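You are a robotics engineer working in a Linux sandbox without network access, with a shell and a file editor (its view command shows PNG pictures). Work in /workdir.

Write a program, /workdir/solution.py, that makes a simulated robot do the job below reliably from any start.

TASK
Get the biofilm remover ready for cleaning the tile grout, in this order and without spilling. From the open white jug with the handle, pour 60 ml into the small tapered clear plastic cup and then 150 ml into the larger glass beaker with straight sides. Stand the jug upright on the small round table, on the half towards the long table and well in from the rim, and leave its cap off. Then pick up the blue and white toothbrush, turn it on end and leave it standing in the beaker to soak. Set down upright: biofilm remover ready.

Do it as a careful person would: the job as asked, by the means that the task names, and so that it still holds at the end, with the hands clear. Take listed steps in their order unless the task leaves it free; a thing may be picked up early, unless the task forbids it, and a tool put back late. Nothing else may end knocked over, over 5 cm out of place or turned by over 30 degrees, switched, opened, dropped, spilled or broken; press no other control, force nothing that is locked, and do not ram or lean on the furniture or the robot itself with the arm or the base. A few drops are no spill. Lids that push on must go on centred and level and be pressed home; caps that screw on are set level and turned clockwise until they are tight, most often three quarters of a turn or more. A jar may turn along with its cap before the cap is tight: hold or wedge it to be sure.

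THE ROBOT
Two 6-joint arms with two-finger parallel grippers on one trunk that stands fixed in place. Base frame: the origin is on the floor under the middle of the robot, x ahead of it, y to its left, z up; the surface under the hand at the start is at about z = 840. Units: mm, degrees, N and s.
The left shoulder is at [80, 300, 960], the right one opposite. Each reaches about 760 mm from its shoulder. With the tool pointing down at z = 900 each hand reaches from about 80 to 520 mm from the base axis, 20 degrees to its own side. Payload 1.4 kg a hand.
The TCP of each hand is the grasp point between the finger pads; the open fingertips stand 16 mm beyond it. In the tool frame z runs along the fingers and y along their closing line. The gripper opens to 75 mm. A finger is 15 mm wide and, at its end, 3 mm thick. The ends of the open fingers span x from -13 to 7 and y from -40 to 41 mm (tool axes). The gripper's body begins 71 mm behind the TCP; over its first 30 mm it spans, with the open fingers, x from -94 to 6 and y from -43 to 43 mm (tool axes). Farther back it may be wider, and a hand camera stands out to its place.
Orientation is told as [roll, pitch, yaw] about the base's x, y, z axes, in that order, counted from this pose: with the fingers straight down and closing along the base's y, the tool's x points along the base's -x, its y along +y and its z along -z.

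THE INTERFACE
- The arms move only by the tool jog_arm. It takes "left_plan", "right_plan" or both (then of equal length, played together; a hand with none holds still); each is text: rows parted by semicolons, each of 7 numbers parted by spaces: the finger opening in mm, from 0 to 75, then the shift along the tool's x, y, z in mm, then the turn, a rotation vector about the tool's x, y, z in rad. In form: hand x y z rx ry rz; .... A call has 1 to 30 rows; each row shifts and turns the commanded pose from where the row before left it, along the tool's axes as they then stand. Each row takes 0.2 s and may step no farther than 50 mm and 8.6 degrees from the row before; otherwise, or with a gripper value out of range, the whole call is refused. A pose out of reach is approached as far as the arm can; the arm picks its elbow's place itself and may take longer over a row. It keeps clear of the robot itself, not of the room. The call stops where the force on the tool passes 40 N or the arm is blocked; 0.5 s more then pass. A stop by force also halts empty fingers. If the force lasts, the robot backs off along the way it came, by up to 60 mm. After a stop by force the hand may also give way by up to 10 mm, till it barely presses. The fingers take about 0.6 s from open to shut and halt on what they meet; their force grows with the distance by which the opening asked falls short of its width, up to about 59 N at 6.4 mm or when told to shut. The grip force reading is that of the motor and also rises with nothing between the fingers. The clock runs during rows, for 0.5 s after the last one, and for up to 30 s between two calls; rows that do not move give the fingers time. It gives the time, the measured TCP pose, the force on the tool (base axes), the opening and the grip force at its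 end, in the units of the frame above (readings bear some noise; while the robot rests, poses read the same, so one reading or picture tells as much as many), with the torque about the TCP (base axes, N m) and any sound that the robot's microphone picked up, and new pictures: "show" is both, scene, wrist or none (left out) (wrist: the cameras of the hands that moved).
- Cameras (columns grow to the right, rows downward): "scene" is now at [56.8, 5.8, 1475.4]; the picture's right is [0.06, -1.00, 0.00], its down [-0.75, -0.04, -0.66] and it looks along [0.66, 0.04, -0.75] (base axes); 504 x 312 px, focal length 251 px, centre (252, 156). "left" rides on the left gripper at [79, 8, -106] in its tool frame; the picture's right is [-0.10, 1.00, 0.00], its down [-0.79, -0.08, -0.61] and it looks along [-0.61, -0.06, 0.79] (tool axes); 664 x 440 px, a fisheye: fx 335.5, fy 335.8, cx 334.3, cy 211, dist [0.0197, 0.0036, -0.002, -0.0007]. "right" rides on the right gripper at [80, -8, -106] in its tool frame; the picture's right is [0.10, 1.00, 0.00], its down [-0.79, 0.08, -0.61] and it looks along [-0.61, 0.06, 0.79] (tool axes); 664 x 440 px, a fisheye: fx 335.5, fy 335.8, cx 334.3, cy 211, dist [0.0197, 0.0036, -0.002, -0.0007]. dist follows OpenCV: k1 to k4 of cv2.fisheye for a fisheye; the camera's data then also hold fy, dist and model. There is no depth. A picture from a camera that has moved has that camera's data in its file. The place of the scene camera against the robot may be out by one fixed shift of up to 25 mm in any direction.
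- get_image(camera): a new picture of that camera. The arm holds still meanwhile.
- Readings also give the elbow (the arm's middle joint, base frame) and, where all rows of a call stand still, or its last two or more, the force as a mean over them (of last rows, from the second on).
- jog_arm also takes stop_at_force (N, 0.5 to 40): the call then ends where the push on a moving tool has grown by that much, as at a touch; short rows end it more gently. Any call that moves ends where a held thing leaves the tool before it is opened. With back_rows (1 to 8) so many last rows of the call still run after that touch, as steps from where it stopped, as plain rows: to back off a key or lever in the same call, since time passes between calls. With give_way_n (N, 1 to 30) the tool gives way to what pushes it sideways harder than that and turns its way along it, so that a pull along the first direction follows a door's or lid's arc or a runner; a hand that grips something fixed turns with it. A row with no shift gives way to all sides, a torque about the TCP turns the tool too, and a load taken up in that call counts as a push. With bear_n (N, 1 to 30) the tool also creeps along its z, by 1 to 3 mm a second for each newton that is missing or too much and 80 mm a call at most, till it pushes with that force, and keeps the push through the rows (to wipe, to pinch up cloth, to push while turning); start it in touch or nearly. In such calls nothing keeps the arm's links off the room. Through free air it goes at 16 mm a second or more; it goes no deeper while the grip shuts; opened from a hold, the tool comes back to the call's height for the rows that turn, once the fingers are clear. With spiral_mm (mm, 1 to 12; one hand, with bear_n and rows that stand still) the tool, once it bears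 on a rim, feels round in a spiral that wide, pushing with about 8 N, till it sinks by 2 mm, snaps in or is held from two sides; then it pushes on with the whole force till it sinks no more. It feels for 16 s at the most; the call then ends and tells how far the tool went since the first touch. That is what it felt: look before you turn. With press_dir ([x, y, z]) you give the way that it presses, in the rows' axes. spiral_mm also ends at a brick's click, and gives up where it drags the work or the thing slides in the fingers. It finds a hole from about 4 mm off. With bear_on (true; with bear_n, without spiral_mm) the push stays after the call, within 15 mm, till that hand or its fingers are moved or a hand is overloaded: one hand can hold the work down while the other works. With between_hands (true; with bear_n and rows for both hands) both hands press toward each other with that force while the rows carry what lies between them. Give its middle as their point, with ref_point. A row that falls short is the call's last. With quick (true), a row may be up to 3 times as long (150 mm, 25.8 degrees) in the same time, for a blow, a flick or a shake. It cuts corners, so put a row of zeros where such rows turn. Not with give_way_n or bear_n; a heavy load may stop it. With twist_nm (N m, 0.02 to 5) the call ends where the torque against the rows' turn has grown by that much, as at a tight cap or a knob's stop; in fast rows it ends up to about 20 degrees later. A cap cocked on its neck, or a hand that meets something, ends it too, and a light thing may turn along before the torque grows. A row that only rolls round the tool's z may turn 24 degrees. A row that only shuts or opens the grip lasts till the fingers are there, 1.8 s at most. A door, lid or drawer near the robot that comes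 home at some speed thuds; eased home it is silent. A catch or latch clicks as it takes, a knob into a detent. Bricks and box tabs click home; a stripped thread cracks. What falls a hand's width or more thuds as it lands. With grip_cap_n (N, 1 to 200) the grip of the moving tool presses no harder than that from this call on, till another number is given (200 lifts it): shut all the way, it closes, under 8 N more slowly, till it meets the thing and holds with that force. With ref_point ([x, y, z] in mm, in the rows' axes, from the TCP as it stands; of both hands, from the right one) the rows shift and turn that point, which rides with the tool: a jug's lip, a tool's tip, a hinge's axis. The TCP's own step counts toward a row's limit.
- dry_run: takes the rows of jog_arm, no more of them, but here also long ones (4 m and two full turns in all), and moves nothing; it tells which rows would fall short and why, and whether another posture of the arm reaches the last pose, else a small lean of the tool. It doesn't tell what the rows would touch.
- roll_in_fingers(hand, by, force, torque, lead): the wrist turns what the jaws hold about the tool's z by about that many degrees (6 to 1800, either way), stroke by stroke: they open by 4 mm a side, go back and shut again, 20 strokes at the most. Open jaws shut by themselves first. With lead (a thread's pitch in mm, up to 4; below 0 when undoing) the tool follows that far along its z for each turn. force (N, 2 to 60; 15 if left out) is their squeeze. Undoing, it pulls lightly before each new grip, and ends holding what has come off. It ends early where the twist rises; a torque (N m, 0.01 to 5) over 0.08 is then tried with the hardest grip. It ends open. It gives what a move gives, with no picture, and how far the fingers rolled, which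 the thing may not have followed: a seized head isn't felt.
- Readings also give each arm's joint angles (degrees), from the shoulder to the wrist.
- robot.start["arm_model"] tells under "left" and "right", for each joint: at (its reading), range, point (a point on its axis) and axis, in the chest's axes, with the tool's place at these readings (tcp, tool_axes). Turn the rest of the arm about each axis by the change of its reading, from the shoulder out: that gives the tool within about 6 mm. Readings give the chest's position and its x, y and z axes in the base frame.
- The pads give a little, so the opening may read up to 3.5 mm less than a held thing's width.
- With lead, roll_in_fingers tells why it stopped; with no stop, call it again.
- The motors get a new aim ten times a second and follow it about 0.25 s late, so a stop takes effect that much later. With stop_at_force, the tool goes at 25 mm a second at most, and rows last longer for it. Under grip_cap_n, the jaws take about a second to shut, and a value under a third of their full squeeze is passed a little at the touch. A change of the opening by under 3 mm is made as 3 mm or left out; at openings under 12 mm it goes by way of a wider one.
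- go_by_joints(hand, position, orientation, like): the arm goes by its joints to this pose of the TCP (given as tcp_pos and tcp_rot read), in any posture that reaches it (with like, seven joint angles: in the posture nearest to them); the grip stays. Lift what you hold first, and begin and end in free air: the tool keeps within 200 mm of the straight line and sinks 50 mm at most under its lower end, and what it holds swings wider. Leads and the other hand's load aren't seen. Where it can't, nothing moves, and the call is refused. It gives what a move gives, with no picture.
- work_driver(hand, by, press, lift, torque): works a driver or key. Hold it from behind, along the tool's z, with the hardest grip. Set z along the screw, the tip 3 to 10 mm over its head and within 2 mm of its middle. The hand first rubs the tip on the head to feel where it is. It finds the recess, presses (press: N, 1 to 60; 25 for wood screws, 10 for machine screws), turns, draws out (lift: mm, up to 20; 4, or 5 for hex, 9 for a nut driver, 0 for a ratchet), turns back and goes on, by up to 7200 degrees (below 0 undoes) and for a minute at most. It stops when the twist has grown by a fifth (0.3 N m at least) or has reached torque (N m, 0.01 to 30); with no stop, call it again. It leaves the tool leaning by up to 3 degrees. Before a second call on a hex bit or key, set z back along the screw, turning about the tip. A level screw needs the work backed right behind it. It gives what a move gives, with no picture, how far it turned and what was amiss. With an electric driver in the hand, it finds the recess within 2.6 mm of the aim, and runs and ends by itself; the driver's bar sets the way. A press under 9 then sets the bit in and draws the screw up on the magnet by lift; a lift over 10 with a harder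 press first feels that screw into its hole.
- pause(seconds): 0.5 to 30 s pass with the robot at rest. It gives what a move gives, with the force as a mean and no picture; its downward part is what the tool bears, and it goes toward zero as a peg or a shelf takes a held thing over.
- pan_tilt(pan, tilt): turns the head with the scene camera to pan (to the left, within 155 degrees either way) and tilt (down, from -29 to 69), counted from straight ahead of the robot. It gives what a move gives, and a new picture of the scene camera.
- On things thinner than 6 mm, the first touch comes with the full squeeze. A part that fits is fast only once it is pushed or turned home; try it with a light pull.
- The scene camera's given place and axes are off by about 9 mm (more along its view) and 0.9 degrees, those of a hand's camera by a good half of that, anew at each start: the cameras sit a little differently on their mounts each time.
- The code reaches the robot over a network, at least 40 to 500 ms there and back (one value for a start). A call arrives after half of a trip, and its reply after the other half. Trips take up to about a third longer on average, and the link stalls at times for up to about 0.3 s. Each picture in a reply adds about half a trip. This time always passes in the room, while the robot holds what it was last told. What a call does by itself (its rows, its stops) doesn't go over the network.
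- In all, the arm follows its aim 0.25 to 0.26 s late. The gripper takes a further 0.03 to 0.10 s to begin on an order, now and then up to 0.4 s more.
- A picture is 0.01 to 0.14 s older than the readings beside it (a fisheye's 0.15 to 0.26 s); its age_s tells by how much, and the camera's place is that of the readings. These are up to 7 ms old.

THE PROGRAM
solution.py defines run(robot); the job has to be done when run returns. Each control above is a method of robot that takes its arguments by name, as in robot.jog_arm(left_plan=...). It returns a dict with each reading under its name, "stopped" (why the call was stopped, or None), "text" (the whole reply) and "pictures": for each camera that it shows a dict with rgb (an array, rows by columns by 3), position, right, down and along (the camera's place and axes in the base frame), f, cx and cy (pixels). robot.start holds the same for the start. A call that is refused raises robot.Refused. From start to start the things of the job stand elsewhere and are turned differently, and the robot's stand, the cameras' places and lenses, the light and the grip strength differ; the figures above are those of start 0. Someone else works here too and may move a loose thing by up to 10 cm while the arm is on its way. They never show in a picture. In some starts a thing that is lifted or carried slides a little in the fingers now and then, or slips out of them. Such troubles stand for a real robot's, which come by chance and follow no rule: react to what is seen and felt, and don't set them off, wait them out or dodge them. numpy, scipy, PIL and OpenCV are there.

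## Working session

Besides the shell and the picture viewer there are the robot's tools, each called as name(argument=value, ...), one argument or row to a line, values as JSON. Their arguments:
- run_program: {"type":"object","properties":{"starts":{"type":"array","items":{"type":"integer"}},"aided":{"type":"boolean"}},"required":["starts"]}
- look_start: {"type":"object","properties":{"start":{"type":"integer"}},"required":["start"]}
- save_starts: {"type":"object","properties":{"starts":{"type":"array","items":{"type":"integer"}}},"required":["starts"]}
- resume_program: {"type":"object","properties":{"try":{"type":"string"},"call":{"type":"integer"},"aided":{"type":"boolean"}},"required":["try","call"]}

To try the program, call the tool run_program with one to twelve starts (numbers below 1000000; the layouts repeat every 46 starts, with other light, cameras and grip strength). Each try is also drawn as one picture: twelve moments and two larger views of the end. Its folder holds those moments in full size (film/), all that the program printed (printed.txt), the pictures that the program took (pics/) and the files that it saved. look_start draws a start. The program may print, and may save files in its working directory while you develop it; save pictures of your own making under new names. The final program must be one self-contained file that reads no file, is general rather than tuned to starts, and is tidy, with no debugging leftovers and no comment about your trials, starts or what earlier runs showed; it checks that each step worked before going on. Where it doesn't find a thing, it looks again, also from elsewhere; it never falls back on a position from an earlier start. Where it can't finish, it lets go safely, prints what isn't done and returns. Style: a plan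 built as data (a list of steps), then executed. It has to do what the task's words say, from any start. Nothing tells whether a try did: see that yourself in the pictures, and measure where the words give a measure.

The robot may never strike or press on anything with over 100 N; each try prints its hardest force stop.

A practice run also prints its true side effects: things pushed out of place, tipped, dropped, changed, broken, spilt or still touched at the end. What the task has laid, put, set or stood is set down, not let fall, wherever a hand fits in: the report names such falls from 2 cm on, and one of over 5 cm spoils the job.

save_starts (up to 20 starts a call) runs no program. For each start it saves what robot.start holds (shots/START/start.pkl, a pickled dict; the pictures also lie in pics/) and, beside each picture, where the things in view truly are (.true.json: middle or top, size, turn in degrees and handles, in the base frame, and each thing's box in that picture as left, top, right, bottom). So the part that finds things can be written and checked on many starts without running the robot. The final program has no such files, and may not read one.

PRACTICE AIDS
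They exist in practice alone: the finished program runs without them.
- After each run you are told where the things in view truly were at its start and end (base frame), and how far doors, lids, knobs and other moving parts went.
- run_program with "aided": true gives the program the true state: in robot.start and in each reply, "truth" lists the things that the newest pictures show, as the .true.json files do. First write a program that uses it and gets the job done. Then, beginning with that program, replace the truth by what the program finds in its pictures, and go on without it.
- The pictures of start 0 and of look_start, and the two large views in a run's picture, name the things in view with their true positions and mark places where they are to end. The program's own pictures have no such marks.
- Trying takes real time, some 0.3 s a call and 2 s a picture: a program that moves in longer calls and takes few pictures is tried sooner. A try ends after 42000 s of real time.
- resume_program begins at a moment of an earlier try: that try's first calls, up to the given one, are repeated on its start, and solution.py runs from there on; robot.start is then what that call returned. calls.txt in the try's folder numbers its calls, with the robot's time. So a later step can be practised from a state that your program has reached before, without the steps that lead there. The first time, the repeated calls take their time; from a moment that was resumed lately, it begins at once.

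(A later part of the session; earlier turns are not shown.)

View /workdir/dev/g1.png

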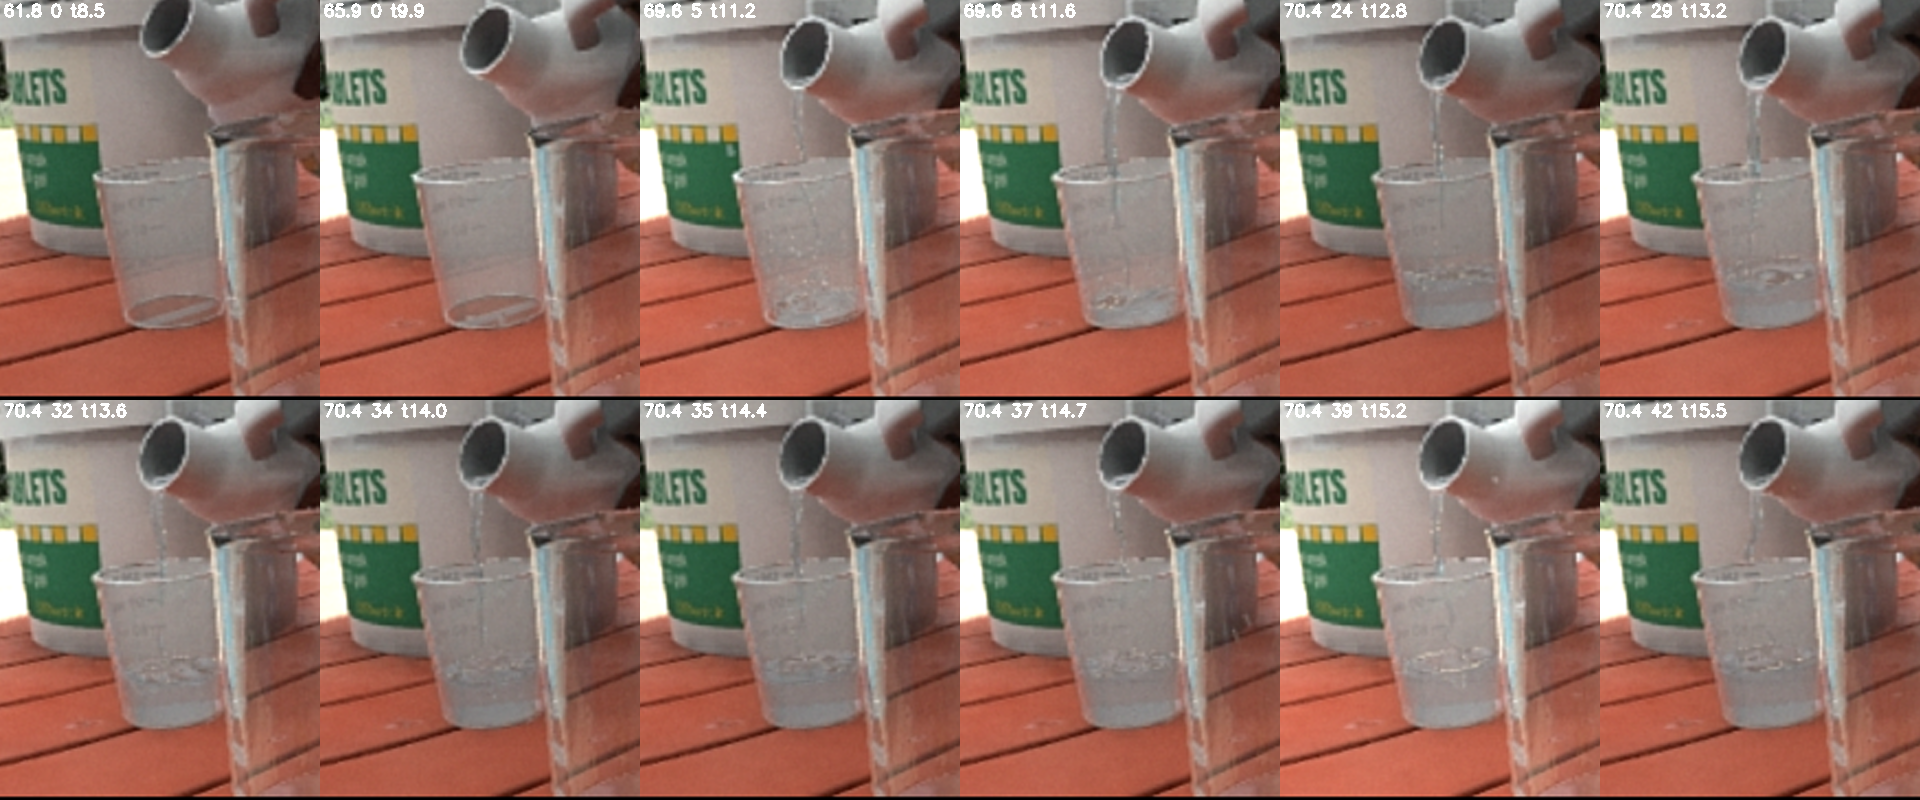

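View /workdir/dev/g2.png

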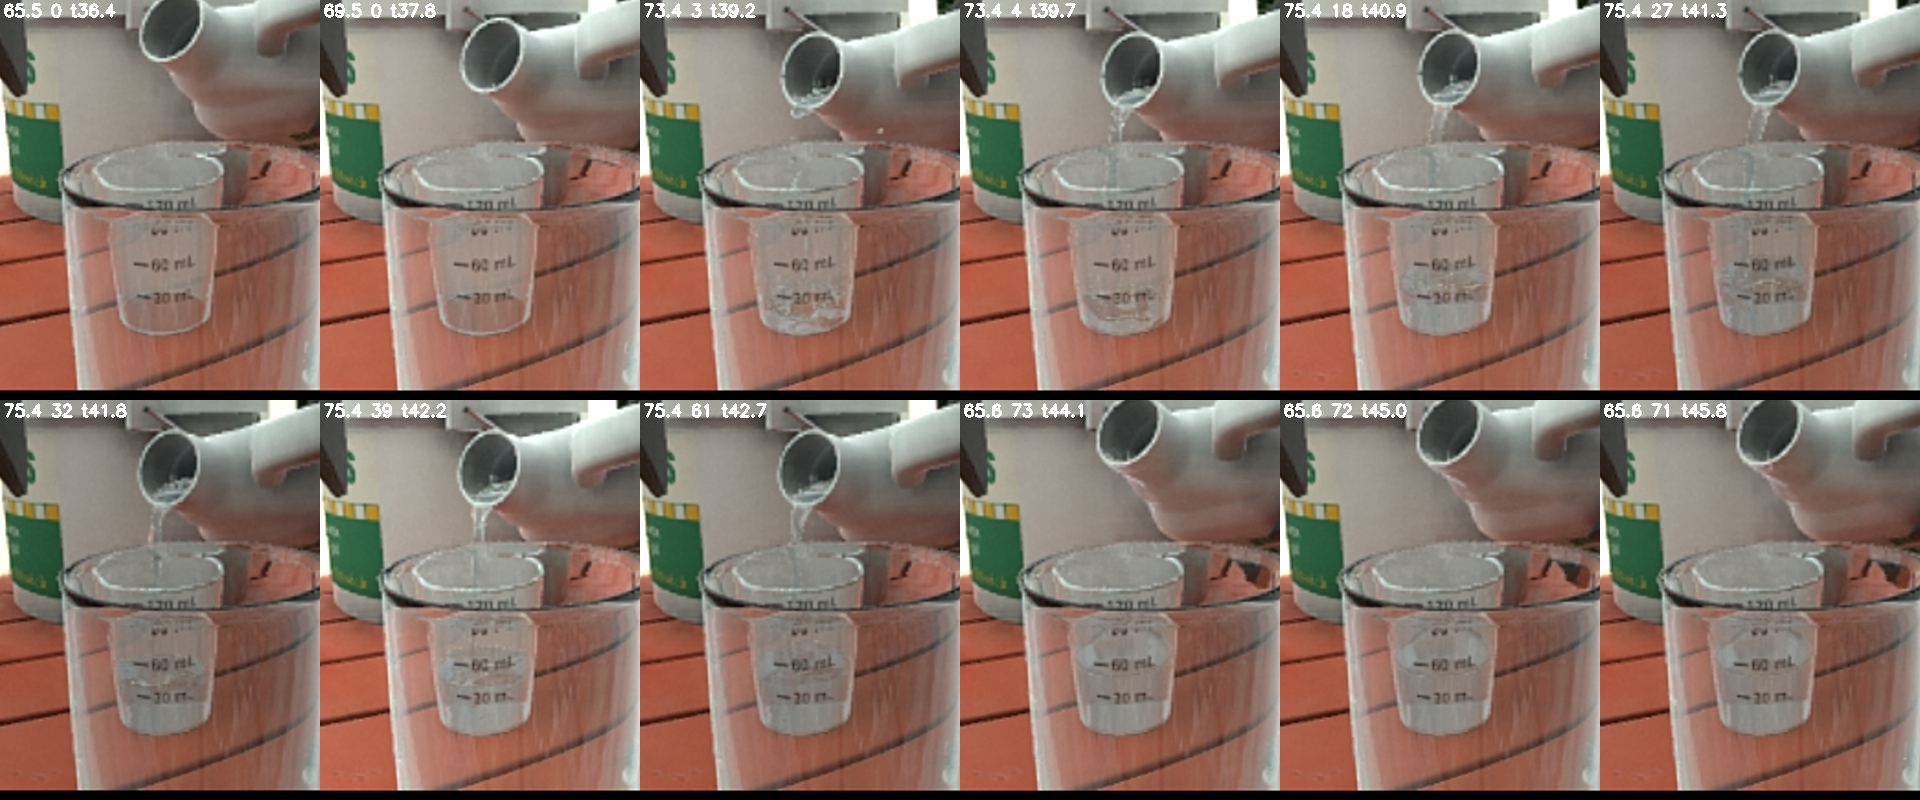

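```bash
cd /workdir; wc -l src/*.py; cat src/d_x_gauge.py
```

```text
   163 src/a_kin.py
   116 src/b_geo.py
   222 src/c_vis.py
   410 src/d_things.py
   122 src/d_x_gauge.py
   439 src/e_plan.py
   168 src/f_arm.py
   711 src/g_job.py
  2351 total


# ---------------------------------------------------------------- watching a vessel fill

class Gauge:
    """Watches a vessel from a resting camera. Against the red table, liquid looks greyer than the empty vessel.

    The far wall loses a share of its redness, and a little besides, where it is seen through the liquid's surface;
    likewise where it is seen through the liquid's side. DOUBT is for these four and for a change all over.
    """
    DOUBT, PATCHES = np.array([0.1, 0.01, 0.22, 0.03, 0.015]), 40

    def __init__(self, view, vessel, pose):
        self.vessel, self.pose, self.eye = vessel, pose, place(invert(pose), view.pose[0])
        near = np.array([towards(bearing(self.eye) + aside) for aside in np.linspace(-70, 70, 41)])
        high = np.arange(3.0, 25.0)[:, None, None]
        self.foot = place(pose, vessel.inner(high) * near + high * UP)
        self.floor = place(pose, np.vstack([ring(k / 10 * vessel.inner(0), vessel.floor, count=4 * k) for k in range(1, 9)]))
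        self.stood = self.redness(view, self.foot)

    @staticmethod
    def redness(view, points):
        light = np.log(lookup(view.field('smooth'), view.project(points)) + 4)
        return light[..., 0] - light[..., 1:].mean(-1)

    def is_gone(self, view):
        """Whether the bare table shows where the vessel stood."""
        return np.percentile((self.redness(view, self.foot) - self.stood).mean(0), 75) > 0.12

    def zero(self, views, before, most):
        """Takes in pictures of the vessel while it holds `before` ml, to read up to `most` ml afterwards."""
        vessel, self.before = self.vessel, before
        levels = np.arange(vessel.floor, vessel.height, 0.5)
        levels = levels[vessel.volume(levels) < most]
        self.volumes, high = vessel.volume(levels), np.arange(vessel.floor + 3, levels[-1] + 4, 0.75)[:, None, None]
        asides = np.degrees(np.arcsin(np.linspace(-0.85, 0.85, 35)))
        wall = vessel.inner(high) * np.array([towards(bearing(self.eye) + 180 + aside) for aside in asides]) + high * UP
        back = (self.eye - wall) / np.linalg.norm((self.eye - wall)[..., :2], axis=-1, keepdims=True)
        entry = wall[..., 2] - 2 * np.sum((wall * back)[..., :2], axis=-1) * back[..., 2]
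        self.wall = place(self.pose, wall)
        self.empty, self.dry = (np.mean([self.redness(view, part) for view in views], 0) for part in (self.wall, self.floor))
        wet, deep = (np.clip((levels[:, None] - z.ravel()) / 3 + 0.5, 0, 1) for z in (wall[..., 2], entry))
        fresh, red = 1 - wet[np.searchsorted(self.volumes, before)], blur(self.empty, 1.0).ravel()
        terms = [zone * fresh * shade for zone in (wet - deep, deep) for shade in (red, 1.0)] + [np.ones_like(wet)]
        self.terms = np.stack(terms, 1).astype(np.float32)
        self.gram = self.terms @ self.terms.transpose(0, 2, 1) / red.size

    def read(self, view):
        """How well each of the gauge's volumes suits a picture."""
        loss = np.maximum(median_filter(self.empty - self.redness(view, self.wall), (1, 7)), -0.03).ravel()
        floor, scatter = self.redness(view, self.floor).mean(), 0.04 ** 2
        grey = min(floor, 0.04)
        usual = np.array([0.88, -0.88 * grey, 0.6, 0.01 - 0.6 * grey, 0.0])
        for _ in range(2):
            hold = scatter / self.PATCHES / self.DOUBT ** 2
            moments = self.terms @ loss / loss.size + hold * usual
            shares = np.linalg.solve(self.gram + np.diag(hold), moments[..., None])[..., 0]
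            misfit = np.mean(loss ** 2) + hold @ usual ** 2 - np.sum(shares * moments, axis=1)
            scatter = misfit.min() + 0.012 ** 2
        fit = np.exp(-self.PATCHES / 2 * (misfit - misfit.min()) / scatter)
        fit = 0.01 + gaussian_filter1d(fit, 2.0) + 0.5 * gaussian_filter1d(fit, 10.0)
        if self.before:
            return fit
        chance = 0.98 - 0.96 * np.exp(-self.volumes / 1.5)
        wet = self.dry.mean() - floor - np.median(loss[-len(loss) // 5:]) > 0.045
        return fit * (chance if wet else 1 - chance)


class Flow:
    """What has run into a vessel: many guesses at the tilt where the jug begins to pour and at how freely it runs.

    The stream grows about with the square of the liquid that stands above the lip.
    """
    COUNT = 5000

    def __init__(self, onset, ml_a_degree, poured, when, tilt):
        noise = np.random.default_rng(0).standard_normal((4, self.COUNT))
        self.onset, self.ml_a_degree = onset + 3.0 * noise[0], ml_a_degree * np.exp(0.12 * noise[1])
        self.freeness, self.lag = 0.00114 * np.exp(0.35 * noise[2]), 0.25 * np.exp(0.4 * noise[3])
        self.poured, self.belief = np.full(self.COUNT, poured), np.zeros(self.COUNT)
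        self.time, self.tilts = when, [(when, tilt)]

    @property
    def tilt(self):
        return self.tilts[-1][1]

    def tipped(self, when, tilt):
        """Notes a move of the jug by the time at which its call ended."""
        self.tilts += [(when - 0.5, self.tilt), (when - 0.2, tilt)]

    def likely(self, values, share=0.5):
        """The value that a share of the guesses, weighed by the readings, lies below."""
        order = np.argsort(values)
        weights = np.cumsum(np.exp(self.belief[order] - self.belief.max()))
        return float(values[order[np.searchsorted(weights, share * weights[-1])]])

    def stream(self, tilt, poured):
        return self.freeness * np.maximum(self.ml_a_degree * (tilt - self.onset) - poured, 0) ** 2

    def volumes(self, when):
        poured, span = self.poured, np.maximum(when - self.time, 0) / 16
        for step in range(16):
            tilt = np.interp(self.time + (step + 0.5) * span - self.lag, *zip(*self.tilts))
            stream = self.stream(tilt, poured)
            poured = poured + span * stream / (1 + span * np.sqrt(self.freeness * stream))
        return poured

    def forecast(self, when):
        """The volume and the last stream, were the jug tipped back at a time."""
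        poured = self.volumes(when + self.lag)
        return self.likely(poured), self.likely(self.stream(self.tilt, poured))

    def tilt_for(self, stream, when):
        """The tilt that gives about so many ml a second, and by no likely guess much more than twice that."""
        poured = self.volumes(when)
        return min(self.likely(self.onset + (poured + np.sqrt(times * stream / self.freeness)) / self.ml_a_degree, share)
                   for times, share in ((1.0, 0.4), (2.0, 0.06)))

    def weigh(self, when, volumes, fit):
        """Takes in a reading of the gauge; older ones fade."""
        self.poured, self.time = self.volumes(when), when
        self.belief = 0.85 * self.belief + np.log(np.interp(self.poured, volumes, fit))
```

```bash
cd /workdir; cat src/e_plan.py
```

```text
# ---------------------------------------------------------------- planning: free moves and looks

PARK = {'left': (np.array([300.0, 380.0, 1030.0]), aim(15, 80)),
        'right': (np.array([250.0, -520.0, 1030.0]), aim(-48, 80))}


def joint_line(hand, start, goal):
    """Poses, each a short step from the last, on the way along which all joints turn evenly."""
    first, last = joints(hand, start)[0], joints(hand, goal)[0]
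    coarse = [chain(hand, q)[0] for q in np.linspace(first, last, 9)]
    steps = max(max(gap(a, b) / [36, 6.5]) for a, b in zip(coarse, coarse[1:]))
    return [chain(hand, q)[0] for q in np.linspace(first, last, int(8 * steps) + 2)[1:]]


def clearance_of(cloud, posts, tree):
    """Least distance of points from the table, the posts and the other arm's points."""
    return min(room(cloud, posts), cloud[:, 2].min() - TABLE, tree.query(cloud, distance_upper_bound=60)[0].min() - 15)


def plan_travel(arm, goal, posts, other):
    """Poses, in the motors' terms like the goal, of a way that keeps an arm off the table, the posts and the other arm."""
    hand, start, tree = arm.hand, arm.read, cKDTree(other)

    def clearance(pose):
        return clearance_of(arm_cloud(hand, arm.as_true(pose)), posts, tree)

    def withdrawn(pose, back, up):
        return shifted(pose, up * UP + back * towards(bearing(ARM_BASE[hand] - pose[0])))

    def leg(a, b):
        key = id(a), id(b)
        if key not in legs:
            way = joint_line(hand, a, b)
            legs[key] = way, min(map(clearance, way))
        return legs[key]

    detours = ((0, 60), (50, 50), (110, 30), (50, 140), (150, 110), (220, 60))
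    firsts, lasts = ([[]] + [[pose] for pose in (withdrawn(end, *detour) for detour in detours) if ease(hand, pose) > 3]
                     for end in (start, goal))
    halfway = (joints(hand, start)[0] + joints(hand, goal)[0]) / 2 + [0, -10, -10, 0, 0, 0]
    scattered = [chain(hand, q)[0] for q in halfway + np.random.default_rng(0).normal(0, 20, (24, 6))]
    middles = [[], [PARK[hand]]] + [[pose] for pose in scattered if ease(hand, pose) > 3 and clearance(pose) > 40]
    routes = sorted(([start] + first + middle + last + [goal] for first in firsts for middle in middles for last in lasts),
                    key=lambda stops: sum(50 + np.linalg.norm(b[0] - a[0]) for a, b in zip(stops, stops[1:])))
    wanted, best, legs = min(25.0, clearance(start) - 2, clearance(goal) - 2), (0.0, None), {}
    for stops in routes:
        ways, rooms = zip(*(leg(a, b) for a, b in zip(stops, stops[1:])))
        if min(rooms) >= wanted:
            return sum(ways, [])
        best = max(best, (min(rooms), sum(ways, [])), key=lambda one: one[0])
    if best[1] is None:
        raise Trouble('the %s arm has no clear way' % hand)
    return best[1]


def camera_at(hand, spot, azimuth, dip):
    """Tool pose that puts the hand's camera on a spot."""
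    rot = aim(azimuth, dip)
    return spot - rot @ CAMERA_ON_TOOL[hand], rot


def plan_look(arm, target, azimuth, distance, slope, posts, other):
    """A pose whose camera sees a point from as near as may be to an azimuth, a distance and a slope."""
    tree = cKDTree(other)
    options = [(abs(aside) + farther / 3 + 1.5 * abs(steeper) + 0.6 * abs(askew), aside, farther, steeper, askew)
               for aside in range(-60, 61, 10) for farther in range(0, 301, 25)
               for steeper in (-16, -8, 0, 8) for askew in (-20, 0, 20)]
    for _, aside, farther, steeper, askew in sorted(options):
        sight = aim(azimuth + aside, slope + steeper)[:, 2]
        pose = camera_at(arm.hand, target - (distance + farther) * sight, azimuth + aside + askew, slope + steeper + 27)
        if ease(arm.hand, arm.as_read(pose)) > 12 and clearance_of(arm_cloud(arm.hand, pose), posts, tree) > 40:
            return pose
    raise Trouble('the %s hand has no place to look from' % arm.hand)


# ---------------------------------------------------------------- planning: taking the jug

def body_grip(depth, dip):
    """The tool in the jug's frame, across the body from behind, so far ahead of the jug's back."""
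    return np.array([depth - 63.5, 0.0, 122.0 - 0.9 * dip]), aim(0, dip)


BODY_GRIPS = [body_grip(depth, dip) for depth in (46, 37) for dip in (13, 0)]


def neck_grip(azimuth, dip):
    return NECK - 7 * UP - 3 * towards(azimuth), aim(azimuth, dip)


def approach(jug, grip):
    """The tool well behind the jug and a little high, just behind it, and in the grip."""
    pose, outside = compose(jug, grip), grip[0][0] + 63.5 + 16
    return [shifted(pose, high * UP - back * jug[1][:, 0]) for back, high in ((outside + 42, 28), (outside + 14, 3), (0, 0))]


def can_take(jug, grip, posts, spare=12.0):
    """Whether the right hand can go in and out behind the jug, and lift it."""
    poses = approach(jug, grip)
    return (min(ease('right', pose) for pose in poses + [shifted(poses[-1], 70 * UP)]) > spare
            and min(room(place(pose, HAND_CLOUD), posts) for pose in poses) > spare - 2)


def plan_twist(jug, body, posts, table):
    """One stroke that turns the standing jug by its neck towards where a body grip can take it.

    It is given as a grip and the jug's poses; None if the neck is out of reach.
    """
    heading, best = heading_of(jug), (np.inf, None)
    slides = [np.zeros(3)] + [far * towards(way) for far in (12, 24) for way in range(0, 360, 45)]

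    def handy(pose):
        return (ease('right', pose) > 14 and ease('right', backed(pose, 50)) > 6
                and room(place(pose, HAND_CLOUD), posts) > 20)

    grips = [(max(0.0, 50 - abs(abs(azimuth) - 90)) * weight + 5 * (dip < 30), neck_grip(azimuth, dip))
             for dip, weight in ((38, 0.3), (28, 0.7)) for azimuth in range(-170, 181, 10)]
    grips = [(awkward, grip) for awkward, grip in grips if handy(compose(jug, grip))]
    for sense in (-1, 1):
        good = [can_take((jug[0], rz(heading + sense * angle)), body, posts) for angle in range(0, 360, 4)]
        need = 4 * max(range(4, 90), key=lambda k: sum(good[k - 3:k + 4]) - k / 90)
        for slide in slides:
            way = [(jug[0] + slide * min(1.0, angle / min(need, 50)), rz(heading + sense * angle))
                   for angle in np.linspace(0, need, need // 7 + 2)]
            feet = np.vstack([place(pose, JUG_FOOT) for pose in way[1:]])
            cost = (8 * max(0.0, 16 - min(room(feet, posts), inside(table, feet).min())) + np.linalg.norm(slide)
                    + 0.3 * need + 30 * (not can_take(way[-1], body, posts)))
            for awkward, grip in grips:
                if cost + awkward < best[0]:
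                    count = next((k for k, pose in enumerate(way) if not handy(compose(pose, grip))), len(way))
                    left = need * (len(way) - count) / (len(way) - 1)
                    if count > 2:
                        best = min(best, (cost + awkward + left + 15 * (left > 15), (grip, way[:count])), key=lambda one: one[0])
    return best[1]


def plan_stand(grip, posts, table, brush, barred):
    """Poses for the jug on the small table's half towards the long table, the best first.

    They keep away from the rim, the barred spots and other things, most of all from the vessels,
    and leave the hand room to take the toothbrush.
    """
    spots = place(table, block((-36, 170), (-150, 150), (0, 0), 12)[::2])
    spots = spots[~within(spots + UP, [(*spot[:2], 30, 2) for spot in barred])]
    others = [post for post in posts if post[3] > 30]
    vessels = [post for post in others if post[3] < 150]
    grips = [g for g in UPENDING_GRIPS + MOVING_GRIPS if first_grip(brush, [g], others, 10) is not None][:6:5]
    hands = [place(compose(brush, g), hand_cloud(BRUSH_OPENING)) for g in grips]
    found = []
    for spot in spots[inside(table, spots) > 95]:
        ahead = place(invert(table), spot)[0]
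        for heading in radial(spot) + np.arange(-70, 81, 10):
            jug = (spot, rz(heading))
            foot = place(jug, JUG_FOOT)
            free, rim = room(foot, posts), inside(table, foot).min()
            if free > 10 and rim > 45:
                handy = max([room(hand, posts_of('jug', jug)) for hand in hands], default=30.0)
                crowded = 0.08 * max(0, 30 - free) ** 2 + 0.12 * max(0, 40 - room(foot, vessels)) ** 2
                found.append((crowded + max(0, 15 - ahead) + max(0, -ahead) + max(0, 22 - handy) + 10 * max(0, 12 - handy)
                              + 0.3 * max(0, 95 - rim) + 0.1 * abs(heading - radial(spot)), jug))
    return (jug for _, jug in sorted(found, key=lambda one: one[0]) if can_take(jug, grip, posts))


# ---------------------------------------------------------------- planning: the pours

LIP_GAP, LIP_BEHIND = 26.0, 4.0


class Stance:
    """The jug by the place of its lip, its heading, the side that it tips to (from the spout) and its tilt."""

    def __init__(self, lip, heading, side, tilt):
        self.lip, self.heading, self.side, self.tilt = np.array(lip, float), heading, side, tilt

    def but(self, **changes):
        return Stance(**{**vars(self), **changes})

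    def toward(self, other, share):
        return Stance(**{k: v + share * (getattr(other, k) - v) for k, v in vars(self).items()})

    def pose(self):
        rot = rz(self.heading + self.side) @ ry(self.tilt) @ rz(-self.side)
        return self.lip - rot @ lip_on_jug(self.side), rot

    def raised(self, by):
        return self.but(lip=self.lip + by * UP)


def lip_on_jug(side):
    return NECK + NECK_RADIUS * towards(side)


def upright(jug, side):
    """The stance of an upright jug."""
    return Stance(place(jug, lip_on_jug(side)), heading_of(jug), side, 0.0)


def beside(stance):
    """The upright jug where a tilted one has its body."""
    return upright((on_table(place(stance.pose(), [0, 0, 70])), rz(stance.heading)), stance.side)


class Site:
    """What the held jug has to keep clear of: the low things, which it is lifted over, and the pail."""

    def __init__(self, places, arm, grip):
        self.arm, self.grip, self.cloud = arm, grip, np.vstack([JUG_CLOUD, place(grip, HAND_CLOUD)])
        self.pail = places['pail'][0]
        self.low = [post for name in places if name not in ('pail', 'jug') for post in posts_of(name, places[name])]

    def spare(self, stance):
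        return ease('right', self.arm.as_read(compose(stance.pose(), self.grip)))

    def free(self, stance):
        return THINGS['pail'].room(place(stance.pose(), self.cloud) - self.pail)

    def cleared(self, stance, margin):
        """A stance raised to clear the low things by a margin, which grows with the distance from the lip."""
        points = place(stance.pose(), self.cloud)
        margins = margin + 0.055 * np.linalg.norm(points - stance.lip, axis=1)
        return stance.raised(max(0.0, lift(points, self.low, margins, margins)))

    def carry(self, start, goal):
        """Stances from one to another, lifted so that the whole way between them is clear; None if there is none."""
        legs = int(max(np.linalg.norm((goal.lip - start.lip)[:2]) / 90, abs(goal.heading - start.heading) / 25,
                       abs(goal.tilt - start.tilt) / 22)) + 1
        wanted = max(0.0, min(12.0, self.free(start) - 3, self.free(goal) - 3))
        reach = np.clip(min(self.spare(start), self.spare(goal)) - 15, -25.0, 0.0)
        best = min(reach, -15.0), None
        for detour in (0, 30, 60, 90, 120):
            fine = []
            for share in np.linspace(0, 1, 4 * legs + 1):
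                stance = start.toward(goal, share)
                stance = stance.but(lip=stance.lip - detour * math.sin(math.pi * share) * towards(radial(stance.lip)))
                fine.append(stance.raised(TABLE - place(stance.pose(), self.cloud)[:, 2].min()))
            lifts = [max(38.0, lift(place(stance.pose(), self.cloud), self.low, 22.0, 28.0)) for stance in fine]
            way = [fine[k].raised(max(lifts[max(0, k - 4):k + 5])) for k in range(0, len(fine), 4)]
            between = [way[k // 4].toward(way[min(legs, k // 4 + 1)], k % 4 / 4) for k in range(1, len(fine))]
            if min(map(self.free, between)) > wanted:
                best = max(best, (min(map(self.spare, way)), way), key=lambda one: one[0])
                if best[0] > reach:
                    break
        return best[1]


class Pour:
    """A way of pouring: the lip stays just short of a vessel's middle, as low as the jug and the hand allow."""

    def __init__(self, site, name, spot, heading, side):
        self.site, self.name, self.spot, self.heading, self.side = site, name, spot, heading, side
        self.onset = float(np.interp(side, [20, 40, 60, 80, 100], [55.5, 59.2, 65.3, 72.9, 79.7]))
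        self.ml_a_degree = float(np.interp(side, [20, 60, 90], [36, 30, 28]))
        self.onset += (name == 'beaker') * 60 / self.ml_a_degree
        self.lip = on_table(spot, THINGS[name].height + LIP_GAP) - LIP_BEHIND * towards(heading + side)
        self.lip = max((self.at(self.onset + more).lip for more in (2, 8)), key=lambda lip: lip[2])

    def at(self, tilt):
        margin = np.interp(self.onset - tilt, [0, 30], [7, 15])
        return self.site.cleared(Stance(self.lip, self.heading, self.side, tilt), margin)

    def poised(self):
        """Half tilted and a little high, where the holding hand's camera sees the vessel too."""
        stance = self.at(44.0)
        return stance.raised(max(0.0, self.lip[2] + 25 - stance.lip[2]))

    def stances(self):
        return [self.poised()] + [self.at(self.onset + more) for more in (-9, 2, 8)]


def plan_pours(site, name, vessel):
    """Cost and way of the pours that clear everything, the lowest and roomiest first.

    Where the arm cannot bring the lip over the vessel's middle, the pours fall a little short of it.
    """
    ahead, found = radial(vessel), []
    others = [post for post in site.low if np.hypot(*(post[:2] - vessel[:2])) > 20]
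    for side in range(30, 101, 5):
        for heading in ahead + np.arange(-51, 45, 3):
            rough = Stance(on_table(vessel, 115), heading, side, 48 + 0.3 * side)
            if site.spare(rough) > -28 and site.free(rough) > -25:
                pour = Pour(site, name, vessel, heading, side)
                short = 1.2 * max(0.0, 1 - min(map(site.spare, pour.stances()[1:])))
                if short:
                    pour = Pour(site, name, vessel - short * towards(ahead - 25), heading, side)
                stances = pour.stances()[1:]
                spare, free = min(map(site.spare, stances)), min(map(site.free, stances))
                if short < 24 and spare > -3 and free > 3:
                    slack = min(room(place(stance.pose(), site.cloud), others) for stance in stances)
                    found.append((pour.lip[2] - TABLE + 0.3 * abs(90 - side) + 0.1 * abs(heading - ahead) + short * (3 + short / 4)
                                  + (max(0, 20 - free) ** 2 + max(0, 16 - spare) ** 2) / 8 + max(0, 28 - slack) ** 2 / 16, pour))
    return sorted(found, key=lambda one: one[0])


def plan_watch(arm, vessel, busy, ordered, posts, side, nearest):
    """A pose for the left hand from which it sees into a vessel (x, y, radius, height) against the bare table.

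    The hand and its line of sight keep clear of the busy points; it lies near a side (an azimuth) if one is given.
    In the motors' terms it also keeps clear of the points that the other arm is ordered to, or those orders are refused.
    """
    tree, orders, foot = cKDTree(busy), cKDTree(ordered), on_table(vessel)
    others = [post for post in posts if np.hypot(post[0] - vessel[0], post[1] - vessel[1]) > 1]
    options = []
    for azimuth in range(80, 205, 5):
        astray = 0.0 if side is None else max(0.0, abs(azimuth - side) - 12)
        marks = foot + block((-0.8 * vessel[2],) * 2, (-15, 15), (0.2 * vessel[3], 0.55 * vessel[3]))[::2] @ rz(azimuth).T
        for height in (110, 135, 160, 185, 210):
            for distance in range(nearest, 480, 12):
                eye = foot + distance * towards(azimuth) + height * UP
                dip = math.degrees(math.atan2(height, distance - vessel[2])) + 7
                poses = [camera_at('left', eye, azimuth + 180 + askew, dip) for askew in (0, -7, 7)]
                pose = next((pose for pose in poses if ease('left', arm.as_read(pose)) > 12), None)
                if pose is not None:
                    rays = eye + (marks - eye)[:, None] * np.linspace(0.1, 1.5, 30)[:, None]
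                    hits = within(rays, others)
                    hidden = tree.query(rays[:, :16].reshape(-1, 3), distance_upper_bound=16)[0].min() < 15
                    options.append((math.hypot(distance, height) + 4 * max(0, 42 - dip) + 300 * hidden + 8 * astray
                                    + 130 * hits[:, :19].any(1).mean() + 150 * hits[:, 19:].any(1).mean(), pose))
    for _, pose in sorted(options, key=lambda one: one[0]):
        cloud = arm_cloud('left', pose)
        if (room(cloud, posts) > 25 and tree.query(cloud, distance_upper_bound=45)[0].min() > 40
                and orders.query(arm_cloud('left', arm.as_read(pose)), distance_upper_bound=45)[0].min() > 24):
            return pose
    raise Trouble('the left hand has no place to watch from')


# ---------------------------------------------------------------- planning: the toothbrush

def brush_grip(along, azimuth, dip, lean=0.0):
    """The tool in the toothbrush's frame, on the blue grip, with the fingertips just on the table."""
    rot = rx(lean) @ aim(azimuth, dip)
    tips = np.array([[7.0, 0.0, 16.0], [-13.0, 0.0, 16.0]]) @ rot.T
    return np.array([along, 0.0, 0.0]) - tips[np.argmin(tips[:, 2])], rot


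# With the first grips the hand can stand the brush head down; with the others it can only move it on the table.
UPENDING_GRIPS = [brush_grip(-42, 180, dip, lean) for lean in (0, 7, -7, 13, -13) for dip in (98, 91)]
MOVING_GRIPS = [brush_grip(along, azimuth, dip) for alongs in ((-28, -10), (-55,)) for dip in (62, 55, 48, 41, 34)
                for along in alongs for azimuth in (180, 0)]
BRUSH_HOVER = 38.0


def elbow_room(pose, posts):
    """The right arm's distance from the tall things."""
    return room(arm_cloud('right', pose), [post for post in posts if post[3] > 150])


def first_grip(brush, grips, posts, spare):
    """The first of the grips with which the right hand can come down on the toothbrush and lift it, with most room."""
    able = []
    for grip in grips:
        pose = compose(brush, grip)
        if (ease('right', pose) > spare and ease('right', shifted(pose, 45 * UP)) > spare / 2
                and room(place(pose, hand_cloud(BRUSH_OPENING)), posts) > 8):
            able.append((min(25.0, elbow_room(pose, posts)), grip))
    return max(able, key=lambda one: one[0])[1] if able else None


def plan_relay(now, grip, posts, table):
    """A place to lay the held toothbrush from which it can be taken with an upending grip, with little turning."""
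    spots = place(table, block((-340, 200), (-240, 240), (0, 0), 16)[::2])
    spots = spots[(inside(table, spots) > 40) & (np.linalg.norm((spots - ARM_BASE['right'])[:, :2], axis=1) < 580)]
    found = []
    for spot in spots:
        for heading in range(0, 360, 15):
            brush = (spot, rz(heading))
            cloud = place(brush, BRUSH_CLOUD)
            free = min(room(cloud, posts), inside(table, cloud).min())
            if free > 22 and first_grip(brush, [grip], posts, 16) is not None:
                for rank, second in enumerate(UPENDING_GRIPS[::2]):
                    if first_grip(brush, [second], posts, 16) is not None:
                        poses = [compose(brush, g) for g in (grip, second)]
                        spare = min(ease('right', pose) for pose in poses)
                        wide = min(elbow_room(pose, posts) for pose in poses)
                        found.append((5 * rank + max(0, 40 - spare) + 0.5 * max(0, 50 - free) + 0.5 * max(0, 60 - wide)
                                      + 0.3 * max(0, 80 - inside(table, spot)) + 0.4 * abs(wrap(heading - heading_of(now))), brush))
                        break
    if not found:
        raise Trouble('there is no place to lay the toothbrush for a new grip')
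    return min(found, key=lambda one: one[0])[1]


def plan_brush_way(start, goal, grip, posts, other, table):
    """Poses of a clear way for the hand with the toothbrush, which stays low and well within the table's rim; or None."""
    tree, brush, line = cKDTree(other), place(invert(grip), BRUSH_CLOUD), [start] + joint_line('right', start, goal)

    def way(bends, count):
        """The straight way bent by half a wave and a whole one, with the hand turning early or late."""
        for share in np.linspace(0, 1, count):
            half, whole = math.sin(math.pi * share), math.sin(2 * math.pi * share)
            along = np.clip(share + half * bends[6], 0, 0.9999) * (len(line) - 1)
            rot = turn(half * bends[7:]) @ blend(line[int(along)], line[int(along) + 1], along % 1)[1]
            yield start[0] + share * (goal[0] - start[0]) + half * bends[:3] + whole * bends[3:6], rot

    def clearance(pose):
        cloud = np.vstack([arm_cloud('right', pose), place(pose, brush)])
        return min(clearance_of(cloud, posts, tree), 3 * ease('right', pose))

    def merit(bends, count):
        poses = list(way(bends, count))
        middles = np.array([place(pose, brush.mean(0)) for pose in poses])
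        high, margin = middles[:, 2] - TABLE, inside(table, middles)
        risk = np.maximum(0, 110 - margin) ** 2 / 50 + np.maximum(0, 45 + high / 4 - margin) ** 2 + high / 2
        return (-sum(max(0.0, 30 - clearance(pose)) ** 2 for pose in poses[1:-1]) - risk.mean()
                - np.linalg.norm(np.diff(middles, axis=0), axis=1).sum() / 10 - np.abs(bends[7:]).sum() / 3)

    spread = [50, 50, 40, 25, 25, 20, 0.15, 10, 10, 10]
    for high, count in ((40, 17), (40, 25), (140, 25), (260, 25)):
        bends = refine(lambda sets: np.array([merit(one, count) for one in sets]), np.r_[0, 0, high, np.zeros(7)], spread, 11, 88)[0]
        poses = list(way(bends, 2 * count - 1))
        if min(map(clearance, poses)) > min(14.0, clearance(start) - 3, clearance(goal) - 3):
            return poses[1:]
    return None


def head_down(tip, azimuth, lean):
    """The toothbrush's pose with the tip of its head at a point, its handle leaning along an azimuth."""
    rot = rz(azimuth) @ ry(90 + lean) @ rx(180)
    return tip - rot @ BRUSH_TIP, rot


def dipped(beaker, azimuth, high, lean=0.0):
    """The toothbrush's pose with its head so high over a beaker's foot; where it leans, its head is drawn back."""
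    return head_down(beaker + high * UP + (4 - 1.4 * lean) * towards(azimuth), azimuth, lean)


def plan_dip(beaker, grip, posts):
    """The azimuth from which the hand has most room to lower the toothbrush into the beaker."""
    found = []
    for azimuth in radial(beaker) + np.arange(-50, 51, 5):
        poses = [compose(dipped(beaker, azimuth, high, lean), grip) for high, lean in ((120, 0), (50, 0), (0, 0), (0, 8))]
        poses.append(shifted(poses[-1], 20 * UP - 95 * towards(azimuth)))
        spare = min(ease('right', pose) for pose in poses)
        free = min(room(place(pose, hand_cloud(BRUSH_OPENING)), posts) for pose in poses)
        found.append((min(spare, 25) + min(free, 35) - 100 * (spare < -8 or free < 4), azimuth))
    value, azimuth = max(found)
    if value < -20:
        raise Trouble('the hand cannot reach over the beaker')
    return azimuth
```

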